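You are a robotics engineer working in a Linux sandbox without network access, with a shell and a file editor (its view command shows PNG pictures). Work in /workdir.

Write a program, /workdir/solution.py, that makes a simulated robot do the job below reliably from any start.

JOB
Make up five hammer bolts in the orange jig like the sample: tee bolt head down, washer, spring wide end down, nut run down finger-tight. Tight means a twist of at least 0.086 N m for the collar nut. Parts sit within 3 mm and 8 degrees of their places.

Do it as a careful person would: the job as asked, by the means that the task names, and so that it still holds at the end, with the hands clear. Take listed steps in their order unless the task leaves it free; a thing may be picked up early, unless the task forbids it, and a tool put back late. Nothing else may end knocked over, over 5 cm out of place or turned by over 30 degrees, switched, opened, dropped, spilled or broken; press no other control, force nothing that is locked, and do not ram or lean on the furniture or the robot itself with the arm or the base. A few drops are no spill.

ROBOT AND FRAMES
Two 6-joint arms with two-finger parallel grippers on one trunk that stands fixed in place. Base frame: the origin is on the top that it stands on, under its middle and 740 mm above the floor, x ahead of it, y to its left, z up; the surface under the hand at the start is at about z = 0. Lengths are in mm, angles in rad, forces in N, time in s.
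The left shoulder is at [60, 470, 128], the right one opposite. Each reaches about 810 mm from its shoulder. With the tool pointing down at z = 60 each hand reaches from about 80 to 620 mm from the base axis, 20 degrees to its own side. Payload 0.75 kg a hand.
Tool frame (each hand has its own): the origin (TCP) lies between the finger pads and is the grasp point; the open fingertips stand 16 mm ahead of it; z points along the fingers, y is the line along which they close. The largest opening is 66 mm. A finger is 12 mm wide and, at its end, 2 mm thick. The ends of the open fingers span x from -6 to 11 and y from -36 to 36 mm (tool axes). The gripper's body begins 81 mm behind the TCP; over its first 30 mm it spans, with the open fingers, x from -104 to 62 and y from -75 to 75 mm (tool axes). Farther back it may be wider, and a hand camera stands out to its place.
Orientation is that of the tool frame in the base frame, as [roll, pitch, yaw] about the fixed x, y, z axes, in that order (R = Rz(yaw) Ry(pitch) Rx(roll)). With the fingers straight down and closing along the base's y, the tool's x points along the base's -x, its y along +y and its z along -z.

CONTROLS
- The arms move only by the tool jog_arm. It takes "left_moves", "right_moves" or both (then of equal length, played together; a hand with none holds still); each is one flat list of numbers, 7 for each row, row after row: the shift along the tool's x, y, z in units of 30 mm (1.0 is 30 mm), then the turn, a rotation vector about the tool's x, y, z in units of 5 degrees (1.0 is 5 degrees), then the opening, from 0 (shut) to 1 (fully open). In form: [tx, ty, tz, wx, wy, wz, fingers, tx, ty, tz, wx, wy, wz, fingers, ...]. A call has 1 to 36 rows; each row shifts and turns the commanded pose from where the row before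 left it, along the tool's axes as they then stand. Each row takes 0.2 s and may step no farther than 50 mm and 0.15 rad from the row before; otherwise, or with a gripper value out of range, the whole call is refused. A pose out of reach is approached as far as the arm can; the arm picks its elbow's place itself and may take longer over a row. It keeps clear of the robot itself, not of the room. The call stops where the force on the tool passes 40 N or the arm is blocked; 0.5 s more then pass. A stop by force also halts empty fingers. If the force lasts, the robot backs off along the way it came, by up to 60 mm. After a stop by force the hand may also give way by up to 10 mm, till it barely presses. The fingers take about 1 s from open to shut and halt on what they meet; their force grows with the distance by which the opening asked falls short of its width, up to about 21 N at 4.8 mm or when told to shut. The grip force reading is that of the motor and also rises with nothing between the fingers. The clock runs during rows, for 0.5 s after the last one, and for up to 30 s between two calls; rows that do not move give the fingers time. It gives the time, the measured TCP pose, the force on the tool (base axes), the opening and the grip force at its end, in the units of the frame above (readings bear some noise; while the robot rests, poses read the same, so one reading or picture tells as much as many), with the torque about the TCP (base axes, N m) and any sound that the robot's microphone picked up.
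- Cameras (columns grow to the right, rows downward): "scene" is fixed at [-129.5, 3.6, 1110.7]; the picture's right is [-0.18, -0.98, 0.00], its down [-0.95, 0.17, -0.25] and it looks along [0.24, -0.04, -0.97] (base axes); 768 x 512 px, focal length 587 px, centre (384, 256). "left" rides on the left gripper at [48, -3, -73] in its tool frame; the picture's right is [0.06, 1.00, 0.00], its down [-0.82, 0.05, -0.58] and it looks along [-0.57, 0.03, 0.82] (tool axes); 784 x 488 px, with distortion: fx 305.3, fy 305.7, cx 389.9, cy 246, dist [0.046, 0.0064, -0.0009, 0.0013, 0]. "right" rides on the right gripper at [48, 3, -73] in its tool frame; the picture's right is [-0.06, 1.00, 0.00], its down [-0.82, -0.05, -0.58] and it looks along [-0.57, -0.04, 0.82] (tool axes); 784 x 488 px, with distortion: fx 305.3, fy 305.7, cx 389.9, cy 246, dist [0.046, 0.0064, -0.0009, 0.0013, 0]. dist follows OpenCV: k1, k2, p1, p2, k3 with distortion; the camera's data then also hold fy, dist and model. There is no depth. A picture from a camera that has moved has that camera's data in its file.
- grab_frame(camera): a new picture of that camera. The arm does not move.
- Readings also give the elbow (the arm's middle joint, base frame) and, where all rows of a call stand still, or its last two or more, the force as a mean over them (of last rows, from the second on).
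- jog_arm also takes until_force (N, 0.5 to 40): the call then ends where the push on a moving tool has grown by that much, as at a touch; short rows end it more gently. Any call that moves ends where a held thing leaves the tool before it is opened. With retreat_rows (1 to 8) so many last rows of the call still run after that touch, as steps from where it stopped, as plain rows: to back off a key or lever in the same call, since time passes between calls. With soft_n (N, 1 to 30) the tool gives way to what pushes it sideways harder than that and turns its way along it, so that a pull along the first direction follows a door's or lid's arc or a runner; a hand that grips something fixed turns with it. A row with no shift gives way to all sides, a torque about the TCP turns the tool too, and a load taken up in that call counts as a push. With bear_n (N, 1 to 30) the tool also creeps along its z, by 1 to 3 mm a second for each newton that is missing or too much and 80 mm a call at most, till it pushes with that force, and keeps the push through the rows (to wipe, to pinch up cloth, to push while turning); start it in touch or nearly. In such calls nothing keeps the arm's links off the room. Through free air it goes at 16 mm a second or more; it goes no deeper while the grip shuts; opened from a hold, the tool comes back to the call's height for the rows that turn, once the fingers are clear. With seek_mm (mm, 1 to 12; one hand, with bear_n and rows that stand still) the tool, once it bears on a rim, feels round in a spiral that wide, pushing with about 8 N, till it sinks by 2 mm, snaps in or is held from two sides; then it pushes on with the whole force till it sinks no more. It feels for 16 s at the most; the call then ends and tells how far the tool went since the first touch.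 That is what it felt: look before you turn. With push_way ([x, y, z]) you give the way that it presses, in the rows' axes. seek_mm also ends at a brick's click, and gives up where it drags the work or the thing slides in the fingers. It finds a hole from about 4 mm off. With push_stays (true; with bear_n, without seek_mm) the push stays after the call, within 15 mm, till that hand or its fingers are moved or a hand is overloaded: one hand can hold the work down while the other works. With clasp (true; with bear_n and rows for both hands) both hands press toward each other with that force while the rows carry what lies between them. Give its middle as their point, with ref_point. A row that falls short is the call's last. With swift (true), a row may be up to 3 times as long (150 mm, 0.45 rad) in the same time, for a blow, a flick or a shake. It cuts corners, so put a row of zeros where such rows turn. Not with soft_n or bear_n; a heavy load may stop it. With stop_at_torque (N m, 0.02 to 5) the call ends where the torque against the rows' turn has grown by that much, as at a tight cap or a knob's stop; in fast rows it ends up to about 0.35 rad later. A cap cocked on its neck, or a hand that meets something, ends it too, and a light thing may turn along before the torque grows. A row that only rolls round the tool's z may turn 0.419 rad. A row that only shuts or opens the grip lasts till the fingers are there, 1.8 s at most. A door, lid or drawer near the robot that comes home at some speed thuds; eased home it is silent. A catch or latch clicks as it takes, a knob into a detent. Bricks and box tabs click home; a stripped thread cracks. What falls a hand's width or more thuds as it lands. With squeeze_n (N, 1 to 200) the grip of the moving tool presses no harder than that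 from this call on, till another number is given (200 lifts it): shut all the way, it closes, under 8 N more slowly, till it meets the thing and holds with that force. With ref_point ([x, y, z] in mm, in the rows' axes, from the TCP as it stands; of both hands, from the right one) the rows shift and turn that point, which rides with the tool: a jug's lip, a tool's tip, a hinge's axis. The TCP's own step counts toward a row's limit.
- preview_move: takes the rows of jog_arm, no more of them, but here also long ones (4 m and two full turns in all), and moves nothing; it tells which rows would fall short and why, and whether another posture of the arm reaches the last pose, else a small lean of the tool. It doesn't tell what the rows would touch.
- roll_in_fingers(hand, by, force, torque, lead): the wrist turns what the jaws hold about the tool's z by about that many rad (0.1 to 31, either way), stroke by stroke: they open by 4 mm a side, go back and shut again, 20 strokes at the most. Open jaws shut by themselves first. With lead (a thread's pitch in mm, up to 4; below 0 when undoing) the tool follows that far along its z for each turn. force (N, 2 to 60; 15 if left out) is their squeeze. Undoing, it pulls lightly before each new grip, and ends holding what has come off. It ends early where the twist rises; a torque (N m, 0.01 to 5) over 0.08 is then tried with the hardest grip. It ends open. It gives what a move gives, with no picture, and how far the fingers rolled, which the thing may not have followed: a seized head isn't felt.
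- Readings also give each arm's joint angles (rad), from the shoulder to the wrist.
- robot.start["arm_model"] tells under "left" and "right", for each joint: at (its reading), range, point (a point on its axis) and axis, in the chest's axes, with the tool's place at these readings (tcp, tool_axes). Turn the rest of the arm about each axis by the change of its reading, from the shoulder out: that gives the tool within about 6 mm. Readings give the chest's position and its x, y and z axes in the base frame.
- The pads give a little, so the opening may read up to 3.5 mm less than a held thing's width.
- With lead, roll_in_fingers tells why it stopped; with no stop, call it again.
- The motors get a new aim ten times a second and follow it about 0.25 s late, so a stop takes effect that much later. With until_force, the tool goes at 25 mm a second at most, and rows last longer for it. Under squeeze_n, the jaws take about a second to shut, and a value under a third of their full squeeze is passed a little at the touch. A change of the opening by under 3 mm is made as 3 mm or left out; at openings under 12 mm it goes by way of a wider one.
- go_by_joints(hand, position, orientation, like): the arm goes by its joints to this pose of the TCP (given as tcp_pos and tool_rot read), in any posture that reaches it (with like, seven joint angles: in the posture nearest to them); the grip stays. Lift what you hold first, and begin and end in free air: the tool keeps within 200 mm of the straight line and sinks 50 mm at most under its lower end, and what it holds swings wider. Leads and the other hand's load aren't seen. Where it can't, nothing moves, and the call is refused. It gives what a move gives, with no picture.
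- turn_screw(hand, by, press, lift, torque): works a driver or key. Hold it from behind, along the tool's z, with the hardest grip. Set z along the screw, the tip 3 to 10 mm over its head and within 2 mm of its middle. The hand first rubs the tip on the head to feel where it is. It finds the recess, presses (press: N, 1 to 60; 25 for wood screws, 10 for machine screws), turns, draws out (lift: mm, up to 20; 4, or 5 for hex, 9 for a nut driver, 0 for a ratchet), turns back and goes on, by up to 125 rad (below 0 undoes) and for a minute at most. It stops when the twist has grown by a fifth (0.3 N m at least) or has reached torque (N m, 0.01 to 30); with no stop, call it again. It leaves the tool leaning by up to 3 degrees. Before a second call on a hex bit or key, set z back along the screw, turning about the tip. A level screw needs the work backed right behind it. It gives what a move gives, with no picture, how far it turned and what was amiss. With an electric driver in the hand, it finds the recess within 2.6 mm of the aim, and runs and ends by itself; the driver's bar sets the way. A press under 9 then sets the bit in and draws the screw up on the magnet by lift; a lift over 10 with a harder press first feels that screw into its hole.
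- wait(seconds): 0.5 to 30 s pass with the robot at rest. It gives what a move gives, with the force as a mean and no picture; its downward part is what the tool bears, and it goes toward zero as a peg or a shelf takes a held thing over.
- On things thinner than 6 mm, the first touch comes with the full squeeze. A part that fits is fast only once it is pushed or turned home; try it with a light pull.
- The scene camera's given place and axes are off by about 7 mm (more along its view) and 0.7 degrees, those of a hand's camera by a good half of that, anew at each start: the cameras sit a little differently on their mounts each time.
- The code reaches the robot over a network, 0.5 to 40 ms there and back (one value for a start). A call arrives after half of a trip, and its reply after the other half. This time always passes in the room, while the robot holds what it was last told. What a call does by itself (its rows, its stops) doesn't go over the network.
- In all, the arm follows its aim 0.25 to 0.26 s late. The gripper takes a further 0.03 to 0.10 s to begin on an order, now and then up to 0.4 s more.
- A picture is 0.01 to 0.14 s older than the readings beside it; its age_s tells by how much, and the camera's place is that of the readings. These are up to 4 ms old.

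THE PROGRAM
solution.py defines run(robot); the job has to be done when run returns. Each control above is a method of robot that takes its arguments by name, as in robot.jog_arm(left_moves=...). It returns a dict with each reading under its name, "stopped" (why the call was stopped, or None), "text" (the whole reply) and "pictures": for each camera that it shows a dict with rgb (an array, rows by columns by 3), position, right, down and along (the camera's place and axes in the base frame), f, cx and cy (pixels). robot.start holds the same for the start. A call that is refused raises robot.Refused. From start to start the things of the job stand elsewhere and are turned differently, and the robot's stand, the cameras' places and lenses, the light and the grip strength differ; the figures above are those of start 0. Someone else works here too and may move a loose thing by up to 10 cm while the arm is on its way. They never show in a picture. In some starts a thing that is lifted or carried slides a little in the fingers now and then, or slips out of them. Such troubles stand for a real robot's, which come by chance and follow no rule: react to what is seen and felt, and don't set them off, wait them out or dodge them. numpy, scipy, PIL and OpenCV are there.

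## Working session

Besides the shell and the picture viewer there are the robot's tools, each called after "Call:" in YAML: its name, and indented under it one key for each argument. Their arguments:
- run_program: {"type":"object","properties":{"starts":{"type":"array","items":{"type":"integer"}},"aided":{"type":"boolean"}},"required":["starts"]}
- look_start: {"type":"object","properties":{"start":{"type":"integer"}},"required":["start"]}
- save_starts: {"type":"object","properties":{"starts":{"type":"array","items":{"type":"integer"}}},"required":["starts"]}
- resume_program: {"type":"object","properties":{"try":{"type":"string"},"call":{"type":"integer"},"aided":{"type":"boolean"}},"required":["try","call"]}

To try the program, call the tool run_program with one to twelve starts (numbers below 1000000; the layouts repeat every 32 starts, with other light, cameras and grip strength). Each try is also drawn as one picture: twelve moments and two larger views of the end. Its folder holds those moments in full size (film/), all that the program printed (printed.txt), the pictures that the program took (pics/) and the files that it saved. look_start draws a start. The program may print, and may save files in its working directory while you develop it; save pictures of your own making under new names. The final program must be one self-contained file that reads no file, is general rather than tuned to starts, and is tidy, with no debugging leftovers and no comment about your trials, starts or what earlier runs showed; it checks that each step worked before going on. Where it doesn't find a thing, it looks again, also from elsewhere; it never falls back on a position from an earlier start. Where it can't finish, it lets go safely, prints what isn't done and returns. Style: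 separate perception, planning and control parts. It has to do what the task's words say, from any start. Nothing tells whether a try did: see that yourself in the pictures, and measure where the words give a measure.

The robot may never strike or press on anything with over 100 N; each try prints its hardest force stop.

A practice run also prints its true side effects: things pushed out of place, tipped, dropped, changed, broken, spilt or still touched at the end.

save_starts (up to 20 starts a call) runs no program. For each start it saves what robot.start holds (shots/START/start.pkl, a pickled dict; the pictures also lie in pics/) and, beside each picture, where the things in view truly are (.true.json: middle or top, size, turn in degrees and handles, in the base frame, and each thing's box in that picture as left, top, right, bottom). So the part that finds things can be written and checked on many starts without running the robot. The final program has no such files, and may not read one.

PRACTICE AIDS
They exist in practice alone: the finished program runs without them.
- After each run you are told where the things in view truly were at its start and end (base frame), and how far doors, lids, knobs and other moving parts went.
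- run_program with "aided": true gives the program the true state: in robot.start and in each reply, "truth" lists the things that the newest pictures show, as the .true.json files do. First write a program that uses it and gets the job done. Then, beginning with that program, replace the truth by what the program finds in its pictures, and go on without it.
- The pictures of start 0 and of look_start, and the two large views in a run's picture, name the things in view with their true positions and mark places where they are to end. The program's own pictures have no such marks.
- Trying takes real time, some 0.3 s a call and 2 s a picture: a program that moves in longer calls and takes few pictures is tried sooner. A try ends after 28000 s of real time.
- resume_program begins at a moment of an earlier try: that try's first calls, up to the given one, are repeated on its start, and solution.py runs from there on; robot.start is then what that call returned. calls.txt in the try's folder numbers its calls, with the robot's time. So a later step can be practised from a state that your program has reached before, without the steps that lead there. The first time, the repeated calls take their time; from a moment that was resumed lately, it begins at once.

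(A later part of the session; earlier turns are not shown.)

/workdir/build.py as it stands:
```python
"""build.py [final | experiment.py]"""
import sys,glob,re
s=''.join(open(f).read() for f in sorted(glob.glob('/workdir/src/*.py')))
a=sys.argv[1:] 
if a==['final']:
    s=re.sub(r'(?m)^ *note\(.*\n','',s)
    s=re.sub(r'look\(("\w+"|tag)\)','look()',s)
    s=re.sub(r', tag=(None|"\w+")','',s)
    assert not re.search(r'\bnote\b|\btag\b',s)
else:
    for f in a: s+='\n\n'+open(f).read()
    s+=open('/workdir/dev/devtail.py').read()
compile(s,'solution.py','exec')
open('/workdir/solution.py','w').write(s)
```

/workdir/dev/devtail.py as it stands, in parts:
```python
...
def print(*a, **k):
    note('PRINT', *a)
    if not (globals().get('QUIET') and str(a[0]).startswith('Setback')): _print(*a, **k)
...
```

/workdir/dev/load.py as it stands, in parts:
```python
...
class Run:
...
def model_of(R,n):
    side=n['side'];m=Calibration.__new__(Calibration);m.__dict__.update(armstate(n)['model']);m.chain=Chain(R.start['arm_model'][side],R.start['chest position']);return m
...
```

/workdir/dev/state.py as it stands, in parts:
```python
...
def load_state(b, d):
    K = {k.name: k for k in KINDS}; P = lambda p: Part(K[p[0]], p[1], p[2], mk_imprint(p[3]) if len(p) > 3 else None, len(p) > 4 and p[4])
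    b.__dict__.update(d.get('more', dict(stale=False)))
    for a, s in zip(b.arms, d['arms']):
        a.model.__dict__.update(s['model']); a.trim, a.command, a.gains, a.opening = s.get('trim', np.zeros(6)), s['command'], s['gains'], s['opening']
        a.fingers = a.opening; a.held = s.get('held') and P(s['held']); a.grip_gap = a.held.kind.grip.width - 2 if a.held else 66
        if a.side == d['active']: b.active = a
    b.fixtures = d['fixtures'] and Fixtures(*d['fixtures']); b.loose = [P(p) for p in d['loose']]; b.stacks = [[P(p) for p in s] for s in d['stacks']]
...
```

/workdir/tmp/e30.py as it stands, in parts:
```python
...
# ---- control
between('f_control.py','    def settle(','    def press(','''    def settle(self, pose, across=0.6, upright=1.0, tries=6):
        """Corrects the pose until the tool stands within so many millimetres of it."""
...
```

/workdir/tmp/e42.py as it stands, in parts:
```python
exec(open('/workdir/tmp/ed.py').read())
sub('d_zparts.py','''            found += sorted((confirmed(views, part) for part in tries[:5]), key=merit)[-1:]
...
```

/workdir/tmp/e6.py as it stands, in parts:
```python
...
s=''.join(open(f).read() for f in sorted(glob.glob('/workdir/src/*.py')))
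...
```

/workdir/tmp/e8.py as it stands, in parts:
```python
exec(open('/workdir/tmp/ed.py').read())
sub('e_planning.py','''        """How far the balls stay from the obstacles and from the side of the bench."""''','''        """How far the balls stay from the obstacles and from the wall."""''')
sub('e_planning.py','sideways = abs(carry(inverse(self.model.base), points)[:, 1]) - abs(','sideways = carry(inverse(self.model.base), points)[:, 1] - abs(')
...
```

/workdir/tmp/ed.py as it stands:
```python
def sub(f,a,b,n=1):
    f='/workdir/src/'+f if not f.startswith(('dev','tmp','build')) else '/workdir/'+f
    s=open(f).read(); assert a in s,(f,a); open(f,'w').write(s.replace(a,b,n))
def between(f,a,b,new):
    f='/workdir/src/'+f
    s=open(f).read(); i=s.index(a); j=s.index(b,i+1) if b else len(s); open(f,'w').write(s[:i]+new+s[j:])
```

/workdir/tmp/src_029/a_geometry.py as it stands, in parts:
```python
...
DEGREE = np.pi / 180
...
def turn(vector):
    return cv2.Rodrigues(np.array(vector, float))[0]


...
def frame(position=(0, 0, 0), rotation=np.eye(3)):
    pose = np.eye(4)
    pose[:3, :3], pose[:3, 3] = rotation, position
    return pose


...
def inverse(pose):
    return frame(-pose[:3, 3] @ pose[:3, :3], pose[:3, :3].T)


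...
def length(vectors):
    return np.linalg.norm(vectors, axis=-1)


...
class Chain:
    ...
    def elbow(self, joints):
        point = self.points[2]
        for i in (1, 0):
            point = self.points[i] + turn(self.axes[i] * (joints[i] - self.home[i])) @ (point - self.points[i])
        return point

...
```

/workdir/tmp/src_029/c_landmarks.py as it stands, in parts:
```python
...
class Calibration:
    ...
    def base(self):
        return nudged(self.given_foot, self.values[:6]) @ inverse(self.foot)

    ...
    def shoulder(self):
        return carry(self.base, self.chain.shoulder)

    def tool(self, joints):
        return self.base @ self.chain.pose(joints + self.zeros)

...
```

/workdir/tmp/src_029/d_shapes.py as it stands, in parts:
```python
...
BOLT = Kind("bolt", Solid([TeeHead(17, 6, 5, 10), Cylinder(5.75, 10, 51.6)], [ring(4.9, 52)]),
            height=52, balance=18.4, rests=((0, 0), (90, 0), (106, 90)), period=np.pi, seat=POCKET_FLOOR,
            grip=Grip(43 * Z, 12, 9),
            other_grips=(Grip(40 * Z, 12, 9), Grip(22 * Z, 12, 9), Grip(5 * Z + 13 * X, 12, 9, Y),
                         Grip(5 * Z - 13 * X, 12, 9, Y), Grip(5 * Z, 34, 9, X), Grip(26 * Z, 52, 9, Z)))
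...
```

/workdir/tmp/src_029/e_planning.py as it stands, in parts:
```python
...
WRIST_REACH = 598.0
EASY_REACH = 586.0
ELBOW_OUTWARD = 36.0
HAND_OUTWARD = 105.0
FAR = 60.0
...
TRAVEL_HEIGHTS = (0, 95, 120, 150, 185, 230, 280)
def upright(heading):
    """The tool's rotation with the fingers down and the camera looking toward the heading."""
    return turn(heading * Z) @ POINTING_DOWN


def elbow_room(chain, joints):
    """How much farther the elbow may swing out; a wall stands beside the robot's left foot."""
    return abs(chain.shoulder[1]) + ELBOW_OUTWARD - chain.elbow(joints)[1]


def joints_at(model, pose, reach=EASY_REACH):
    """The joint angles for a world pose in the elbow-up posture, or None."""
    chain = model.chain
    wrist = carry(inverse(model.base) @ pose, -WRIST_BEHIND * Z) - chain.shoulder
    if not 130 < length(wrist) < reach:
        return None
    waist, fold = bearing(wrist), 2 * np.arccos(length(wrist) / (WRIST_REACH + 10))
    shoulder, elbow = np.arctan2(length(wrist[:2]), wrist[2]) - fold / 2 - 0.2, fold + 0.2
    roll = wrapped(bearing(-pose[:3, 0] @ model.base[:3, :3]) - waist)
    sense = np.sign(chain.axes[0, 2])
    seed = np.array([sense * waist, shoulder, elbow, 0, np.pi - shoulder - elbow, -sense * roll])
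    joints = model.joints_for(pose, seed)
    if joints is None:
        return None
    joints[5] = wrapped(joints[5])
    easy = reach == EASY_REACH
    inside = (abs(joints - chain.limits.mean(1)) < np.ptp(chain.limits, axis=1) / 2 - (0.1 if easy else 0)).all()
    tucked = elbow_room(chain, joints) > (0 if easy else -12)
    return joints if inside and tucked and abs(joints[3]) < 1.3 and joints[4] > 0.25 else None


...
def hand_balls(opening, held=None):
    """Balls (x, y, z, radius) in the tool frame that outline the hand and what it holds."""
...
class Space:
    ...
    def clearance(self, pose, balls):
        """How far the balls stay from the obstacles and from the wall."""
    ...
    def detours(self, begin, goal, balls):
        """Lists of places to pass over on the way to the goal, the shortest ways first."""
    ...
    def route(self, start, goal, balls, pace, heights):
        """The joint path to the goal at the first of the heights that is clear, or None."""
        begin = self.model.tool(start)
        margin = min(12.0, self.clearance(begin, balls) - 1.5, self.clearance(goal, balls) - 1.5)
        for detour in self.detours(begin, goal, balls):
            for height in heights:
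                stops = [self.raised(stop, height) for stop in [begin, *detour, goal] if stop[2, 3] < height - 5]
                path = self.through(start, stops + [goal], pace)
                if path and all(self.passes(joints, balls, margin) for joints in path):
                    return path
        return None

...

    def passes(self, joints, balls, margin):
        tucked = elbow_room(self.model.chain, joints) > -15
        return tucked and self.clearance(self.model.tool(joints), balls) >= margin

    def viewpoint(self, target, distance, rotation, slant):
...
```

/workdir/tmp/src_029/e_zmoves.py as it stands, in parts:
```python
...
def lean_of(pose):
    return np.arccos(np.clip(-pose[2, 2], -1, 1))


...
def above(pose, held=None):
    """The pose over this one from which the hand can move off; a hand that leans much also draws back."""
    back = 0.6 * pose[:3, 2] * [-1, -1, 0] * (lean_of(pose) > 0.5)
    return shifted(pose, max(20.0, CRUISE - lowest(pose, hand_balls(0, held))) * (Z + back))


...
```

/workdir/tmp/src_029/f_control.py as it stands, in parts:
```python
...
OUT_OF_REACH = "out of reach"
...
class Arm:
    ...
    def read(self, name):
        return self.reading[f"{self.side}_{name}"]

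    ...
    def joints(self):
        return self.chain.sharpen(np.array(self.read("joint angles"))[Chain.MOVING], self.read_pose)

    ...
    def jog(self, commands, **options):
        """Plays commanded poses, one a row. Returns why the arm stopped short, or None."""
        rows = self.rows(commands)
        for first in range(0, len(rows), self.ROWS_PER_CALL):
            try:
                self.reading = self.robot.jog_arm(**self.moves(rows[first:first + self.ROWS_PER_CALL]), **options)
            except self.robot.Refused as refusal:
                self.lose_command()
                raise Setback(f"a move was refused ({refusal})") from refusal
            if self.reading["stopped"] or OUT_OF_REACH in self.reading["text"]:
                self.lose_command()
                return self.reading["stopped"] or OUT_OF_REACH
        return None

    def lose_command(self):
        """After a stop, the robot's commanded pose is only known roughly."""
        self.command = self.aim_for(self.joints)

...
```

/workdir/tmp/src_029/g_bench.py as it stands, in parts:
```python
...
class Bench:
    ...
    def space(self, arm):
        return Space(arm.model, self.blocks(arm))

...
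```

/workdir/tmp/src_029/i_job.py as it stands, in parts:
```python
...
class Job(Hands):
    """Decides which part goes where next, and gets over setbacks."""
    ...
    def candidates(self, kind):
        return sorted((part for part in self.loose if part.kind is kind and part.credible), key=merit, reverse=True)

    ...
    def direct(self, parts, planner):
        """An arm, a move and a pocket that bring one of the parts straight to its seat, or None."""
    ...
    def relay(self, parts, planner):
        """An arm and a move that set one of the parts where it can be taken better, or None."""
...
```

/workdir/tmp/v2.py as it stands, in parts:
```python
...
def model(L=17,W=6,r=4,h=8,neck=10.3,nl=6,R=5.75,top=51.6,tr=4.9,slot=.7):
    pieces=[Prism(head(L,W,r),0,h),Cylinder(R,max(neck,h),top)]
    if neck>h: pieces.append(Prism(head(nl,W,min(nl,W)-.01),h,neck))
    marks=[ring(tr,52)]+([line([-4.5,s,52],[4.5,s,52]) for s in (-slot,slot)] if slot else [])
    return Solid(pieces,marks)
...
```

```bash
cd /workdir; sort -k3 -n tmp/mem.log | head -2; pgrep -af "sleep 5" ; ps -eo pid,ppid,pgid,cmd | grep -v grep | grep -i "bash" | head; for s in 119 120 121; do echo == $s; grep -n -B6 -A3 "PRINT Setback" runs/029_start$s/notes.txt | cut -c1-200 | head -70; done
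```

```text
14:01:37 3103 880
14:01:32 3091 893
3039 sleep 5
  446   445   446 bash /dev/fd/3
 3044   446   446 bash /dev/fd/3
 3045  3044  3045 bash /dev/fd/3
32526     1 32511 bash /dev/fd/3
== 119
20-198 held 0.55 [-0.5 0.1 0.6 -0.2 -0.0 0.4]
21-205 entry [0.3 0.1 0.6]
22-207 down [0.5 -0.1 -1.4]
23-209 seated 0.59 [0.1 0.2 14.0]
24-212 RELAY bolt left [-161.8 308.2 26.5] [-119.8 -23.2 53.2] 35.00 15.31 12 to 19.17
25-215 loose bolt 0.72 [0.1 -0.1 -0.7] -0.22 0.30
26:216 PRINT Setback: the hand does not get down to a bolt.
27-229 STUDY [-161.8 308.1 12.0] 4 [-163.5 317.5 21.6] b0.58/1
28-229 studied bolt [-161.4 307.9 27.8] 1.57
29-230 RELAY bolt left [-95.2 304.9 32.4] [-120.2 -29.8 49.1] 25.00 24.99 12 to 0.54
--
38-269 entry [1.1 0.3 -2.6]
39-272 down [0.3 -0.2 -1.2]
40-274 seated 0.49 [0.4 -0.1 14.0]
41-281 RELAY bolt left [-161.4 307.9 27.8] [-120.0 -22.8 50.5] 35.00 33.91 12 to 0.15
42-285 refined 0.64
43-285 loose bolt 0.64 [-1.4 0.4 -1.7] -0.03 0.47
44:286 PRINT Setback: the hand does not get down to a bolt.
45-300 STUDY [-162.8 308.3 12.0] 4 [-163.8 318.1 21.7] b0.61/1
46-300 studied bolt [-161.4 308.1 27.3] 1.06
47-306 RELAY bolt left [-161.4 308.1 27.3] [-117.4 -20.0 48.4] 35.00 34.38 12 to 0.87
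== 120
276-1018 stroke 5.22 0.00 0.00 79.56
277-1020 nut 0.54 [0.2 -0.5 5.9] 5.94 1.21 0.26
278-1026 stroke 5.22 0.01 0.00 77.36
279-1028 nut 0.57 [0.4 -0.5 4.7] 4.46 0.32 -0.09
280-1033 stroke 5.22 0.04 0.00 75.58
281-1035 nut 0.36 [1.2 -2.9 4.3] 3.15 0.81 -22.54
282:1035 PRINT Setback: the nut is not seen on its bolt.
283-1040 stacked 0.18 0.48 0.27 0.59 3.07
284-1040 STACK 2 4 4
285-1052 STUDY [0.0 0.0 12.0] 4 nothing
== 121
1-138 SURVEY w0.81 w0.80 w0.75 w0.74 w0.74 n0.71 n0.70 n0.70 n0.68 b0.66 n0.65 b0.65 s0.63 s0.61 b0.59 s0.58 b0.57 s0.57 s0.55 b0.53 b0.35 b0.29 b0.32/106 n0.30/111 b0.29/107 n0.28/107 b0.24/107 n0.23
2-138 LEADS -37,-134:0.27 -38,-58:0.26 -38,50:0.17 -37,66:0.16 -117,218:0.16 -3,218:0.27 9,218:0.28 121,218:0.30 -4,391:0.21 121,391:0.24
3-139 DIRECT bolt left [-94.7 305.0 32.3] 4 8.00
4-141 !! stopped in row 7 (left hand): the arm was blocked (upper arm on something outside); the commanded pose is now the measured one
5-143 !! stopped in row 3 (left hand): the arm was blocked (upper arm on something outside); the commanded pose is now the measured one
6:143 PRINT Setback: the left arm was stopped on its way.
7-146 DIRECT bolt left [-94.7 305.0 32.3] 4 8.00
8-148 !! stopped in row 4 (left hand): the arm was blocked (upper arm on something outside); the commanded pose is now the measured one
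9-150 !! stopped in row 3 (left hand): the arm was blocked (upper arm on something outside); the commanded pose is now the measured one
10:150 PRINT Setback: the left arm was stopped on its way.
11-152 DIRECT bolt left [-94.7 305.0 32.3] 4 8.00
12-154 !! stopped in row 4 (left hand): the arm was blocked (upper arm on something outside); the commanded pose is now the measured one
13-156 !! stopped in row 4 (left hand): the arm was blocked (upper arm on something outside); the commanded pose is now the measured one
14:156 PRINT Setback: the left arm was stopped on its way.
15-160 DIRECT bolt left [-94.7 305.0 32.3] 4 8.00
16-162 !! stopped in row 8 (left hand): the arm was blocked (upper arm on something outside); the commanded pose is now the measured one
17-164 !! stopped in row 7 (left hand): the arm was blocked (upper arm on something outside); the commanded pose is now the measured one
18:164 PRINT Setback: the left arm was stopped on its way.
19-167 DIRECT bolt left [-94.7 305.0 32.3] 4 16.00
20-169 !! stopped in row 3 (left hand): the arm was blocked (upper arm on something outside); the commanded pose is now the measured one
21-171 !! stopped in row 3 (left hand): the arm was blocked (upper arm on something outside); the commanded pose is now the measured one
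22:171 PRINT Setback: the left arm was stopped on its way.
23-173 DIRECT bolt left [-94.7 305.0 32.3] 4 16.00
24-176 loose bolt 0.67 [0.1 -0.0 -0.3] 5.91 0.25
25-181 low 0.68 [0.3 0.5 -0.2] [-0.2 0.4 -0.4]
```

View /workdir/runs/029_start121/film.png

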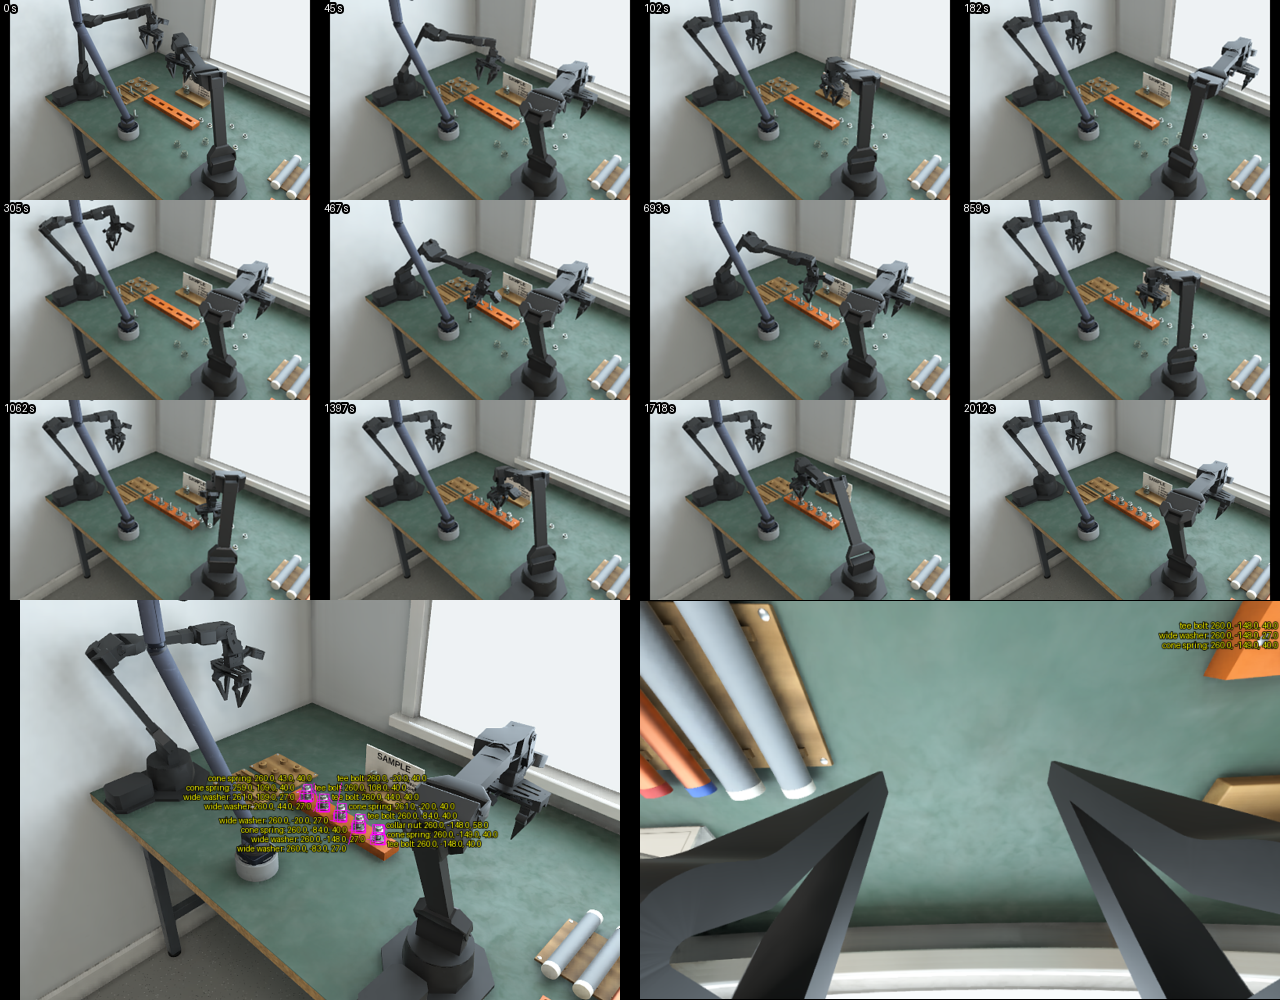

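```bash
cd /workdir && cat > tmp/w2.py <<'EOF'
exec(open('/workdir/dev/load.py').read())
import collections
B=collections.defaultdict(list)
for d in sorted(glob.glob('runs/02[79]_*')):
    if not os.path.exists(d+'/log.pkl'): continue
    R=Run(d[5:]); m=R.notes[-1]['state']['arms'][0]['model']
    M=model_of(R,next(n for n in R.notes[::-1] if n['side']=='left'))
    jig=inverse(M.base)[:3,3]
    E=np.array([[*o['left_elbow'],o['left_joint angles'][0]] for n,k,o in R.log if 'left_elbow' in o])
    i=E[:,1].argmax()
    print(d[5:],jig.round(),'max elbow',E[i], 'hand y max',max(o['left_tcp_pos'][1] for n,k,o in R.log if 'left_tcp_pos' in o))
    if jig[1]<0:
        for e in E: B[round(e[3]/0.2)*0.2].append(e[1])
for k in sorted(B): print(round(k,1),len(B[k]),np.sort(B[k])[-3:])
EOF
python3 tmp/w2.py; sed -n 60,142p src/a_geometry.py
```

```text
027_start100 [310. -18.   4.] max elbow [ -6.9  506.1  424.1    0.49] hand y max 439.0
027_start101 [263. -21.  -0.] max elbow [ 40.8  502.   432.1    1.04] hand y max 443.2
027_start102 [310. -21.   0.] max elbow [ 13.  501.9 429.1   0.6] hand y max 443.0
027_start103 [299. -28.  -3.] max elbow [ 37.9  498.1  432.1    0.91] hand y max 453.0
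027_start104 [315. -20.  -1.] max elbow [ 40.9  500.   432.     1.02] hand y max 442.1
027_start105 [308. -22.   2.] max elbow [ 43.1  499.   431.9    1.03] hand y max 442.9
027_start106 [313.  75.   4.] max elbow [  1.1  503.8  426.     0.52] hand y max 476.2
027_start107 [214. -21.   0.] max elbow [ 41.9  500.   432.     1.04] hand y max 444.4
027_start108 [259. -23.   3.] max elbow [ 22.9  505.   430.1    0.76] hand y max 447.2
027_start109 [313.  88.   5.] max elbow [-34.   508.1  416.9    0.38] hand y max 446.5
027_start110 [309. -24.   4.] max elbow [ 43.   500.1  432.     1.04] hand y max 446.6
027_start111 [315. -19.   5.] max elbow [  6.1  500.1  428.2    0.51] hand y max 440.3
029_start112 [303. -29.   2.] max elbow [ 24.9  502.1  430.2    0.74] hand y max 457.6
029_start114 [239. -25.   3.] max elbow [ 63.1  501.   432.     1.65] hand y max 448.3
029_start115 [313. -17.   2.] max elbow [ 16.9  503.1  428.9    0.65] hand y max 439.5
029_start116 [310. -20.   0.] max elbow [ 19.1  502.   429.2    0.66] hand y max 442.7
029_start117 [308.  77.  -0.] max elbow [-10.   503.1  423.9    0.44] hand y max 449.0
029_start118 [320. -17.   5.] max elbow [ 20.8  501.9  430.2    0.69] hand y max 440.1
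029_start119 [272.  36.   5.] max elbow [ 23.8  503.9  430.1    0.75] hand y max 440.9
029_start120 [306.  80.   3.] max elbow [-29.1  504.   419.     0.36] hand y max 446.2
029_start121 [277. -17.   3.] max elbow [-36.9  513.2  415.2    0.41] hand y max 440.3
029_start122 [313. -22.   3.] max elbow [ 65.1  502.9  431.9    1.73] hand y max 446.9
029_start123 [303. -25.   3.] max elbow [ 42.   501.2  432.1    1.04] hand y max 453.0
029_start132 [310. -17.   1.] max elbow [ 14.9  503.9  428.9    0.65] hand y max 439.7
0.0 60 [474.  474.9 474.9]
0.2 10685 [494.  495.  495.1]
0.4 373 [513.2 513.2 513.2]
0.6 692 [503.9 504.1 504.1]
0.8 545 [503.9 505.  505. ]
1.0 3859 [501.9 502.  502. ]
1.2 1265 [496.1 496.9 496.9]
1.4 1119 [495.1 495.1 496. ]
1.6 64 [487.  500.9 501. ]
1.8 32 [494.  502.9 502.9]
    return np.r_[pose[:3, 3] - other[:3, 3], turn_vector(pose[:3, :3] @ other[:3, :3].T)]


def length(vectors):
    return np.linalg.norm(vectors, axis=-1)


def unit(vectors):
    return vectors / np.maximum(length(vectors), 1e-9)[..., None]


def wrapped(angle, period=2 * np.pi):
    return (angle + period / 2) % period - period / 2


def bearing(vector):
    return np.arctan2(vector[1], vector[0])


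def toward(angle):
    return np.array([np.cos(angle), np.sin(angle), 0.0])


def lattice(steps, dimensions):
    return np.array(list(itertools.product(steps, repeat=dimensions)))


def slopes(function, x, steps):
    """The value of a function and its Jacobian by finite differences."""
    value = function(x)
    return value, np.array([(function(x + d) - value) / d.sum() for d in np.diag(steps)]).T


class Chain:
    """The kinematics of one arm as its motors read them, in the base frame."""

    MOVING = [0, 1, 3, 4, 5, 6]

    def __init__(self, description, chest):
        self.home = np.array(description["at"])[self.MOVING]
        self.limits = np.array(description["range"])[self.MOVING]
        self.points = np.array(description["point"])[self.MOVING] + chest
        self.axes = unit(np.array(description["axis"])[self.MOVING])
        self.tool = frame_of_axes(np.add(description["tcp"], chest), description["tool_axes"])
        self.shoulder = self.points[1]

    def forward(self, joints):
        """The tool's pose and its Jacobian."""
        pose, axes, points = np.eye(4), np.empty((6, 3)), np.empty((6, 3))
        for i, angle in enumerate(joints - self.home):
            axes[i], points[i] = pose[:3, :3] @ self.axes[i], carry(pose, self.points[i])
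            rotation = turn(self.axes[i] * angle)
            pose = pose @ frame(self.points[i] - rotation @ self.points[i], rotation)
        pose = pose @ self.tool
        return pose, np.vstack([np.cross(axes, pose[:3, 3] - points).T, axes.T])

    def pose(self, joints):
        return self.forward(joints)[0]

    def elbow(self, joints):
        point = self.points[2]
        for i in (1, 0):
            point = self.points[i] + turn(self.axes[i] * (joints[i] - self.home[i])) @ (point - self.points[i])
        return point

    def solve(self, pose, seed):
        """The joint angles near the seed that give the pose, or None."""
        joints = np.array(seed, float)
        for _ in range(30):
            reached, jacobian = self.forward(joints)
            step = np.linalg.lstsq(jacobian, difference(pose, reached), rcond=None)[0]
            joints += step * min(1.0, 0.5 / max(abs(step).max(), 1e-9))
            if abs(step).max() < 1e-5:
                return joints
        return None

    def sharpen(self, joints, pose):
        """Combines the rounded joint readings with the finer reading of the tool's pose."""
        reached, jacobian = self.forward(joints)
        weights = np.array([1 / 0.07] * 3 + [2000] * 3)
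        system = np.vstack([jacobian * weights[:, None], np.eye(6) * 2000])
        wanted = np.r_[difference(pose, reached) * weights, np.zeros(6)]
        return joints + np.linalg.lstsq(system, wanted, rcond=None)[0]
```

```bash
cd /workdir && cat tmp/lg.py | head -20; python3 tmp/lg.py 029_start119 213 218 q t; python3 tmp/lg.py 029_start119 283 288 q t; sed -n 47,56p runs/029_start119/notes.txt; sed -n '/^class Calibration/,$p' src/c_landmarks.py
```

```text
exec(open('/workdir/dev/load.py').read())
R=Run(sys.argv[1]);a,b=int(sys.argv[2]),int(sys.argv[3])
side='left'
for i in range(a,b+1):
    nm,k,o=R.log[i-1]
    if nm=='grab_frame': print(i,'look',k['camera']);continue
    side=k.get('hand') or ('left' if 'left_moves' in k else 'right' if 'right_moves' in k else side)
    m=np.reshape(k.get(side+'_moves',np.zeros(7)),(-1,7))
    txt=[l for l in o['text'].split('\n') if ':' not in l[:22] and l.strip()]
    print(i,nm[:3],side[0],len(m),'d',(m[:,:3].sum(0)*30).round(1),'op',round(m[-1,6]*66),'pos',np.array(o[side+'_tcp_pos']),'F',np.array(o[side+'_wrist_force']).round(),'gap',o[side+'_gripper_width'],'q',np.array(o[side+'_joint angles'])[[0,1,3,4,5,6]].round(2) if len(sys.argv)>4 else '',(o['stopped'] or '')[:60],*[t[:150] for t in txt][:2] if len(sys.argv)>5 else '')
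213 go_ l 1 d [0. 0. 0.] op 0 pos [260.8  32.3  97.2] F [ 0.  2. -1.] gap 26.5 q [1.12 0.48 1.34 0.04 1.33 0.1 ] 
214 jog l 20 d [ 302.6 -107.4   92.3] op 66 pos [ 88.7 324.1  91.9] F [ 0. -2. -2.] gap 66.0 q [ 1.51 -0.13  2.34 -0.1   1.54 -0.21]  left joints allow a turn about the tool's z of: [2.793, -3.142]
215 look left
216 jog l 8 d [-12.1   2.5  44.8] op 28 pos [ 89.4 336.3  61.9] F [ 2. -2.  4.] gap 28.0 q [ 1.51 -0.09  2.42 -0.11  1.42 -0.2 ]  left hand out of reach, approached as far as the arm can: row 5 (row 5: the arm would meet the robot's body; short by 5.0 mm and 0.0 rad) left joints allow a turn about the tool's z of: [2.793, -3.142]
217 jog l 6 d [  9.   -2.  -32.5] op 28 pos [ 88.1 327.9  89.2] F [ 1.  2. -0.] gap 28.0 q [ 1.52 -0.13  2.35 -0.1   1.54 -0.21]  left joints allow a turn about the tool's z of: [2.793, -3.142]
218 go_ l 1 d [0. 0. 0.] op 0 pos [ 88.  327.9  89.3] F [ 1.  2. -2.] gap 28.0 q [ 1.52 -0.13  2.35 -0.1   1.54 -0.21] 
283 jog l 36 d [ 201.  -134.8   14.2] op 66 pos [160.3 220.1 122.7] F [ 6. -8. -2.] gap 66.0 q [ 0.97  0.    2.    0.29  1.51 -1.75]  left joints allow a turn about the tool's z of: [1.222, -4.712]
284 jog l 22 d [  -1.8 -107.5   56.3] op 66 pos [112.9 329.9 101.7] F [-2.  1.  0.] gap 66.0 q [ 0.74 -0.25  2.42  0.34  1.51 -2.73]  left joints allow a turn about the tool's z of: [0.175, -5.76]
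285 look left
286 jog l 9 d [13.7 -2.3 45.2] op 22 pos [106.4 331.6  83.7] F [2. 0. 4.] gap 21.8 q [ 0.76 -0.22  2.47  0.35  1.44 -2.75]  left hand out of reach, approached as far as the arm can: row 4 (row 4: the arm would meet the robot's body; short by 6.0 mm and 0.0 rad) left joints allow a turn about the tool's z of: [0.175, -5.76]
287 jog l 5 d [ -6.5   1.2 -20.2] op 22 pos [111.5 328.9 101.1] F [ 1. -1. -0.] gap 21.8 q [ 0.75 -0.23  2.42  0.35  1.52 -2.73]  left joints allow a turn about the tool's z of: [0.175, -5.76]
288 go_ l 1 d [0. 0. 0.] op 0 pos [111.5 328.9 101.1] F [ 2. -1. -2.] gap 21.8 q [ 0.75 -0.23  2.42  0.35  1.52 -2.73] 
306 RELAY bolt left [-161.4 308.1 27.3] [-117.4 -20.0 48.4] 35.00 34.38 12 to 0.87
310 refined 0.79
310 loose bolt 0.79 [0.2 -0.3 -0.4] 0.64 1.10
313 low 0.83 [0.2 -0.6 0.4] [0.2 0.0 -0.3]
321 held 0.40 [-0.9 -0.4 1.9 0.2 0.3 -0.0]
326 loose bolt 0.73 [-0.4 0.0 1.2] -0.33 0.80
326 DIRECT bolt left [-120.5 -25.1 25.9] 0 16.00
330 loose bolt 0.68 [-0.7 0.2 -0.3] -0.57 0.55
333 low 0.61 [-0.3 -0.2 0.4] [0.2 0.2 -0.2]
339 held 0.43 [0.0 -0.2 -0.2 -0.1 -0.0 -0.1]
class Calibration:
    """Where an arm's tool and camera truly are for given joint readings.

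    The unknowns are the pose of the arm's foot, the zero of each joint beyond
    the first, and the camera's seat on the hand."""

    SPREAD = np.r_[40, 40, 1.5, np.array([0.35, 0.35, 4, 0.8, 0.8, 3.5, 3.5, 3.5]) * DEGREE,
                   3.5, 3.5, 3.5, [0.22 * DEGREE] * 3]
    JIG_NOISE = np.array([0.2] * 3 + [0.06 * DEGREE] * 3)
    FINGER_NOISE = np.array([0.3] * 3 + [0.15 * DEGREE] * 3)

    def __init__(self, chain, seat):
        self.chain, self.given_seat = chain, seat
        self.foot = frame(chain.shoulder * [1, 1, 0])
        self.anchor(np.eye(4))

    def anchor(self, jig):
        """Starts afresh from a rough pose of the jig in the base frame."""
        self.given_foot = inverse(jig) @ self.foot
        self.values = np.zeros(len(self.SPREAD))
        self.covariance = np.diag(self.SPREAD ** 2)
        self.sightings = []

    @property
    def base(self):
        return nudged(self.given_foot, self.values[:6]) @ inverse(self.foot)

    @property
    def zeros(self):
        return np.r_[0, self.values[6:11]]

    @property
    def seat(self):
        return nudged(self.given_seat, self.values[11:])

    @property
    def shoulder(self):
        return carry(self.base, self.chain.shoulder)

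    def tool(self, joints):
        return self.base @ self.chain.pose(joints + self.zeros)

    def joints_for(self, pose, seed):
        joints = self.chain.solve(inverse(self.base) @ pose, seed + self.zeros)
        return None if joints is None else joints - self.zeros

    def camera(self, joints):
        """The camera's pose and its Jacobian; in the tool frame if there are no joints."""
        if joints is None:
            return self.seat, np.eye(6, len(self.SPREAD), 11)
        base = self.base
        tool, by_joints = self.chain.forward(joints + self.zeros)
        tool = base @ tool
        camera = tool @ self.seat
        by_foot, by_tool = np.eye(6), np.eye(6)
        by_foot[:3, 3:] = -cross_matrix(camera[:3, 3] - carry(base, self.foot[:3, 3]))
        by_tool[:3, 3:] = -cross_matrix(camera[:3, 3] - tool[:3, 3])
        by_joints = by_tool @ np.kron(np.eye(2), base[:3, :3]) @ by_joints
        return camera, np.hstack([by_foot, by_joints[:, 1:], np.kron(np.eye(2), tool[:3, :3])])

    def doubt(self, joints, point):
        """How many millimetres a world point may lie from where the camera is thought to see it."""
        camera, jacobian = self.camera(joints)
        jacobian = jacobian[:3] - cross_matrix(point - camera[:3, 3]) @ jacobian[3:]
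        return np.sqrt(np.trace(jacobian @ self.covariance @ jacobian.T))

    def add(self, joints, pose, information):
        """Takes in a measured pose of the camera, in the tool frame if there are no joints."""
        noise = np.diag((self.FINGER_NOISE if joints is None else self.JIG_NOISE) ** 2)
        self.sightings.append((joints, pose, information @ np.linalg.inv(np.eye(6) + noise @ information)))
        for _ in range(3):
            self.improve(wary=len(self.sightings) >= 12)

    def reseat(self, fits):
        """Replaces what is known from the fingers by those of these fits that agree with each other."""
        usual = np.median([pose[:3, 3] for pose, _ in fits], axis=0)
        self.sightings = [sighting for sighting in self.sightings if sighting[0] is not None]
        for fit in sorted(fits, key=lambda fit: length(fit[0][:3, 3] - usual))[:3]:
            self.add(None, *fit)

    def improve(self, wary):
        """One Gauss-Newton step; a wary one discounts the sightings that fit badly."""
        system, pull = np.diag(self.SPREAD ** -2.0), -self.values / self.SPREAD ** 2
        for joints, pose, weight in self.sightings:
            camera, jacobian = self.camera(joints)
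            miss = difference(pose, camera)
            weight = weight / (1 + wary * miss @ weight @ miss / 40)
            system += jacobian.T @ weight @ jacobian
            pull += jacobian.T @ weight @ miss
        self.covariance = np.linalg.inv(system)
        self.values = self.values + self.covariance @ pull
```

```bash
cd /workdir && cat tmp/why.py | head -30; cat > tmp/e43.py <<'EOF'
exec(open('/workdir/tmp/ed.py').read())
sub('a_geometry.py','''    """The kinematics of one arm as its motors read them, in the base frame."""

    MOVING = [0, 1, 3, 4, 5, 6]
''','''    """The kinematics of one arm as its motors read them, in the base frame."""

    MOVING = [0, 1, 3, 4, 5, 6]
    ELBOW_OUTWARD = 31.0
''')
sub('a_geometry.py','''        self.shoulder = self.points[1]
''','''        self.shoulder = self.points[1]
        self.elbow_limit = abs(self.shoulder[1]) + self.ELBOW_OUTWARD
''')
sub('a_geometry.py','''    def elbow(self, joints):
        point = self.points[2]
        for i in (1, 0):
            point = self.points[i] + turn(self.axes[i] * (joints[i] - self.home[i])) @ (point - self.points[i])
        return point
''','''    def elbow_room(self, joints):
        """How much farther the elbow may swing to the left, where a wall stands beside the robot."""
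        point = self.points[2]
        for i in (1, 0):
            point = self.points[i] + turn(self.axes[i] * (joints[i] - self.home[i])) @ (point - self.points[i])
        return self.elbow_limit - point[1]
''')
f='e_planning.py'
sub(f,'ELBOW_OUTWARD = 36.0\n','')
between(f,'def elbow_room(','def joints_at(','')
sub(f,'tucked = elbow_room(chain, joints) > (0 if easy else -12)','tucked = chain.elbow_room(joints) > (0 if easy else -5)')
sub(f,'''        for detour in self.detours(begin, goal, balls):''','''        room = min(-2.0, self.model.chain.elbow_room(start) - 0.5)
        for detour in self.detours(begin, goal, balls):''')
sub(f,'self.passes(joints, balls, margin) for','self.passes(joints, balls, margin, room) for')
sub(f,'''    def passes(self, joints, balls, margin):
        tucked = elbow_room(self.model.chain, joints) > -15
        return tucked and self.clearance(self.model.tool(joints), balls) >= margin
''','''    def passes(self, joints, balls, margin, room):
        return self.model.chain.elbow_room(joints) > room and self.clearance(self.model.tool(joints), balls) >= margin
''')
f='f_control.py'
sub(f,'''            if self.reading["stopped"] or OUT_OF_REACH in self.reading["text"]:
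''','''            if self.reading["stopped"] or OUT_OF_REACH in self.reading["text"]:
                self.mind_wall()
''')
sub(f,'''    def lose_command(self):''','''    def mind_wall(self):
        """Keeps the elbow farther in from now on, if that is where the arm was blocked."""
        room = self.chain.elbow_room(self.joints)
        if "arm on something outside" in (self.reading["stopped"] or "") and room < 10:
            self.chain.elbow_limit -= max(0.0, room + 7)

    def lose_command(self):''')
EOF
python3 tmp/e43.py; grep -n "elbow" src/* | grep -v "^src/a_"; cat > tmp/w3.py <<'EOF'
exec(open('/workdir/dev/load.py').read())
import time
class Fake:
    Refused=Exception
    def __init__(s,R): s.start=R.start
for d in sorted(glob.glob('runs/02[79]_*')):
    if not os.path.exists(d+'/log.pkl'): continue
    R=Run(d[5:]); n=next(n for n in R.notes if n['state']['fixtures'])
    out=[]
    for lim in map(float,sys.argv[1:]):
        J=Job(Fake(R)); load_state(J,n['state']); 
        for a in J.arms: a.allows=lambda p:True; a.chain.elbow_limit=470+lim
        a=J.arms[0]
        res=''
        for p in sorted(J.candidates(BOLT),key=lambda p:length(p.middle-a.model.shoulder))[:3]:
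            pl=cache(J.planner)
            r=J.direct([p],pl); k='D'
            if not r: r=J.relay([p],pl); k='R'
            res+=f' {length((p.middle-a.model.shoulder)[:2]):.0f}:'+(f'{k}{r[0].side[0]}{lean_of(r[1].grasp)/DEGREE:.0f}' if r else 'NONE')
            if r and r[0] is a:
                q=joints_at(a.model,a.model.base@frame([216,438,250],upright(0)),WRIST_REACH)
                path=J.space(a).route(q,above(r[1].grasp),hand_balls(66),28,TRAVEL_HEIGHTS)
                res+=f'({len(path)})' if path else '(NOWAY)'
        out.append(res.ljust(48))
    print(d[5:],'|'.join(out),flush=True)
EOF
timeout 570 python3 tmp/w3.py 36 31 24
```

```text
exec(open('/workdir/tmp/g7.py').read().split("\nif __name__")[0])
import time,re
def study_views(R,call):
    ns=[n for n in R.notes if n['call']<=call][-4:]
    return [n for n in ns if n['tag']=='study']
def case(name,call):
    f=f'/workdir/tmp/case_{name}_{call}.pkl'
    R,b=at(name,call); b.felt=[]
    for a in b.arms: a.allows=lambda p:True
    views=[blanked(R.view(n),b.stacked+[p for p in b.loose if p.credible]) for n in study_views(R,call)]
    if not os.path.exists(f):
        L=[l for l in open(R.dir+'/notes.txt') if l.startswith(f'{call} ')]
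        kind=KN[([l.split()[2] for l in L if "studied" in l]+["bolt"])[0]]; spot=np.array(re.findall(r'\[(.*?)\]',[l for l in L if "STUDY" in l][0])[1].split(),float)
        p=find_tumbled(views,kind,spot,b.fixtures); pickle.dump((kind.name,p.pose,p.score),open(f,'wb'))
    k,pose,s=pickle.load(open(f,'rb')); p=Part(KN[k],pose,s,tumbled=True); b.loose.append(p)
    return R,b,p,views
def why(b,p,top=4):
    print(p.kind.name,p.middle,'tilt',round(p.tilt/DEGREE),'axis',p.pose[:3,2],'tumbled',p.tumbled,round(p.score,2))
    for a in b.nearest_arms(p.middle):
        sp=Space(a.model,b.obstacles(p)); rows=[]
        for cost,m in grasps(p,b.fixtures):
            if joints_at(a.model,m.grasp) is None: continue
            balls=hand_balls(m.opening); s2=sp.around(m.grasp)
            rows.append((s2.clearance(m.grasp,balls),lowest(m.grasp,balls[len(FINGERTIPS):]),approachable(sp,m.grasp,m.opening,2,m.held),cost,m.grip.width,round(heading_of(m.grasp)/DEGREE),round(np.arctan2(m.grasp[:3,2]@toward(heading_of(m.grasp)),-m.grasp[2,2])/DEGREE),m.grasp[:3,3].round()))
        rows.sort(key=lambda r:-r[0])
        for r in rows[:top]: print('  ',a.side,'clear %.1f low %.1f'%r[:2],*r[2:])
    t=time.time(); r=b.relay([p],cache(b.planner))
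    if r: a,m=r; print('   PLAN',a.side,'lean',round(lean_of(m.grasp)/DEGREE),round(lean_of(m.release)/DEGREE),m.grip.width,m.touch,'grasp',m.grasp[:3,3],'to',m.release[:3,3],round(m.held.at(m.release@m.held.pose).tilt/DEGREE),round(time.time()-t,1))
    else: print('   NO PLAN',round(time.time()-t,1))
if __name__=='__main__':
src/e_planning.py:24:    """The joint angles for a world pose in the elbow-up posture, or None."""
src/e_planning.py:30:    shoulder, elbow = np.arctan2(length(wrist[:2]), wrist[2]) - fold / 2 - 0.2, fold + 0.2
src/e_planning.py:33:    seed = np.array([sense * waist, shoulder, elbow, 0, np.pi - shoulder - elbow, -sense * roll])
src/e_planning.py:40:    tucked = chain.elbow_room(joints) > (0 if easy else -5)
src/e_planning.py:157:        room = min(-2.0, self.model.chain.elbow_room(start) - 0.5)
src/e_planning.py:176:        return self.model.chain.elbow_room(joints) > room and self.clearance(self.model.tool(joints), balls) >= margin
src/f_control.py:138:        """Keeps the elbow farther in from now on, if that is where the arm was blocked."""
src/f_control.py:139:        room = self.chain.elbow_room(self.joints)
src/f_control.py:141:            self.chain.elbow_limit -= max(0.0, room + 7)
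027_start100  164:Rl25(30) 195:Dl8(21) 238:Dl0(20)           | 164:Rl25(36) 195:Dl16(24) 238:Dl8(21)          | 164:Rl25(41) 195:Dl16(24) 238:Dl8(31)          
027_start101  166:Rl25(25) 202:Dl16(39) 215:Dl8(23)          | 166:Rl25(25) 202:Dl16(39) 215:Dl16(23)         | 166:Rl25(31) 202:Dl16(46) 215:Dl16(33)         
027_start102  155:Rl25(29) 199:Dl8(22) 236:Dl8(44)           | 155:Rl25(34) 199:Dl16(24) 236:Dl8(34)          | 155:Rl35(36) 199:Dl16(24) 236:Dl8(34)          
027_start103  213:Dl16(38) 243:Dl0(20) 251:Dl0(29)           | 213:Dl16(38) 243:Dl0(20) 251:Dl0(40)           | 213:Dl16(49) 243:Dl8(32) 251:Dl8(43)           
027_start104  132:Rl35(35) 204:Dl8(22) 245:Dl0(20)           | 132:Rl35(39) 204:Dl8(20) 245:Dl0(20)           | 132:Rl35(39) 204:Dl16(24) 245:Dl8(32)          
027_start105  142:Dl16(8) 243:Dl0(20) 265:Dl0(13)            | 142:Dl16(14) 243:Dl0(20) 265:Dl0(20)           | 142:Dl16(14) 243:Dl8(32) 265:Dl0(20)           
027_start106  162:Dl0(8) 182:Dl8(12) 207:Dl16(31)            | 162:Dl0(8) 182:Dl16(25) 207:Dl16(34)           | 162:Dl0(8) 182:Dl16(23) 207:Dl16(34)           
027_start107  139:Rl35(28) 195:Dl16(26) 196:Dl16(23)         | 139:Rl35(28) 195:Dl16(38) 196:Dl16(23)         | 139:Rl35(34) 195:Rl25(33) 196:Dl16(34)         
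027_start108  167:Rl25(32) 215:Dl8(23) 230:Dl0(20)           | 167:Rl25(32) 215:Dl8(23) 230:Dl8(22)           | 167:Rl25(31) 215:Dl16(33) 230:Dl8(32)          
027_start109  150:Dl0(9) 170:Dl8(8) 206:Dl8(22)              | 150:Dl0(9) 170:Dl16(15) 206:Dl8(20)            | 150:Dl0(9) 170:Dl16(22) 206:Dl16(31)           
027_start110  208:Dl16(31) 244:Dl0(20) 267:Dl0(13)           | 208:Dl16(34) 244:Dl0(20) 267:Dl0(21)           | 208:Dl16(34) 244:Dl8(32) 267:Dl0(21)           
027_start111  213:Dl0(8) 241:Dl0(20) 266:Dl0(13)             | 213:Dl0(8) 241:Dl0(20) 266:Dl0(26)             | 213:Dl0(8) 241:Dl8(31) 266:Dl0(20)             
029_start112  203:Dl8(22) 246:Dl0(20) 269:Dl0(13)            | 203:Dl8(20) 246:Dl0(20) 269:Dl0(20)            | 203:Dl16(24) 246:Dl8(30) 269:Dl0(20)           
029_start114  156:Rl25(26) 208:Dl16(24) 215:Dl8(33)          | 156:Rl25(26) 208:Dl16(24) 215:Dl16(35)         | 156:Rl25(36) 208:Dl16(35) 215:Dl16(35)         
029_start115  197:Dl8(21) 239:Dl0(20) 262:Dl0(13)            | 197:Dl16(24) 239:Dl8(21) 262:Dl0(20)           | 197:Dl16(24) 239:Dl8(31) 262:Dl0(20)           
029_start116  200:Dl8(20) 242:Dl0(20) 265:Dl0(13)            | 200:Dl16(24) 242:Dl8(21) 265:Dl0(20)           | 200:Dl16(24) 242:Dl8(31) 265:Dl0(20)           
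029_start117  157:Dl0(8) 178:Dl8(8) 214:Dl8(22)              | 157:Dl0(8) 178:Dl16(25) 214:Dl8(22)            | 157:Dl0(8) 178:Dl16(23) 214:Dl16(34)           
029_start118  202:Dl8(22) 244:Dl0(20) 269:Dl0(13)            | 202:Dl8(20) 244:Dl0(20) 269:Dl0(26)            | 202:Dl16(24) 244:Dl8(32) 269:Dl0(26)           
029_start119  135:Rl35(36) 171:Rl25(24) 196:Dl8(28)          | 135:Rl35(36) 171:Rl25(24) 196:Dl8(21)          | 135:Rl35(41) 171:Rl25(31) 196:Dl16(25)         
029_start120  151:Dl0(9) 172:Dl8(8) 218:Dl0(8)               | 151:Dl0(9) 172:Dl16(18) 218:Dl0(8)             | 151:Dl0(9) 172:Dl16(20) 218:Dl0(8)             
029_start121  140:Rl35(31) 169:Rl25(24) 217:Dl8(22)          | 140:Rl35(31) 169:Rl25(24) 217:Dl8(22)          | 140:Rl35(36) 169:Rl25(30) 217:Dl16(32)         
029_start122  149:Rl25(32) 245:Dl0(20) 270:Dl0(13)           | 149:Rl35(50) 245:Dl0(20) 270:Dl0(26)           | 149:Rl35(50) 245:Dl8(32) 270:Dl0(20)           
029_start123  170:Rl25(32) 242:Dl0(20) 265:Dl0(13)           | 170:Rl25(35) 242:Dl0(20) 265:Dl0(21)           | 170:Rl25(35) 242:Dl8(30) 265:Dl0(21)           
029_start132  164:Rl25(29) 195:Dl8(20) 238:Dl0(20)           | 164:Rl25(41) 195:Dl16(24) 238:Dl8(21)          | 164:Rl25(41) 195:Dl16(24) 238:Dl8(31)          
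```

```bash
cd /workdir && sed -i 's/ELBOW_OUTWARD = 31.0/ELBOW_OUTWARD = 30.0/' src/a_geometry.py && python3 build.py && rm -rf tmp/src_030 && cp -r src tmp/src_030
```

```text
(no output)
```

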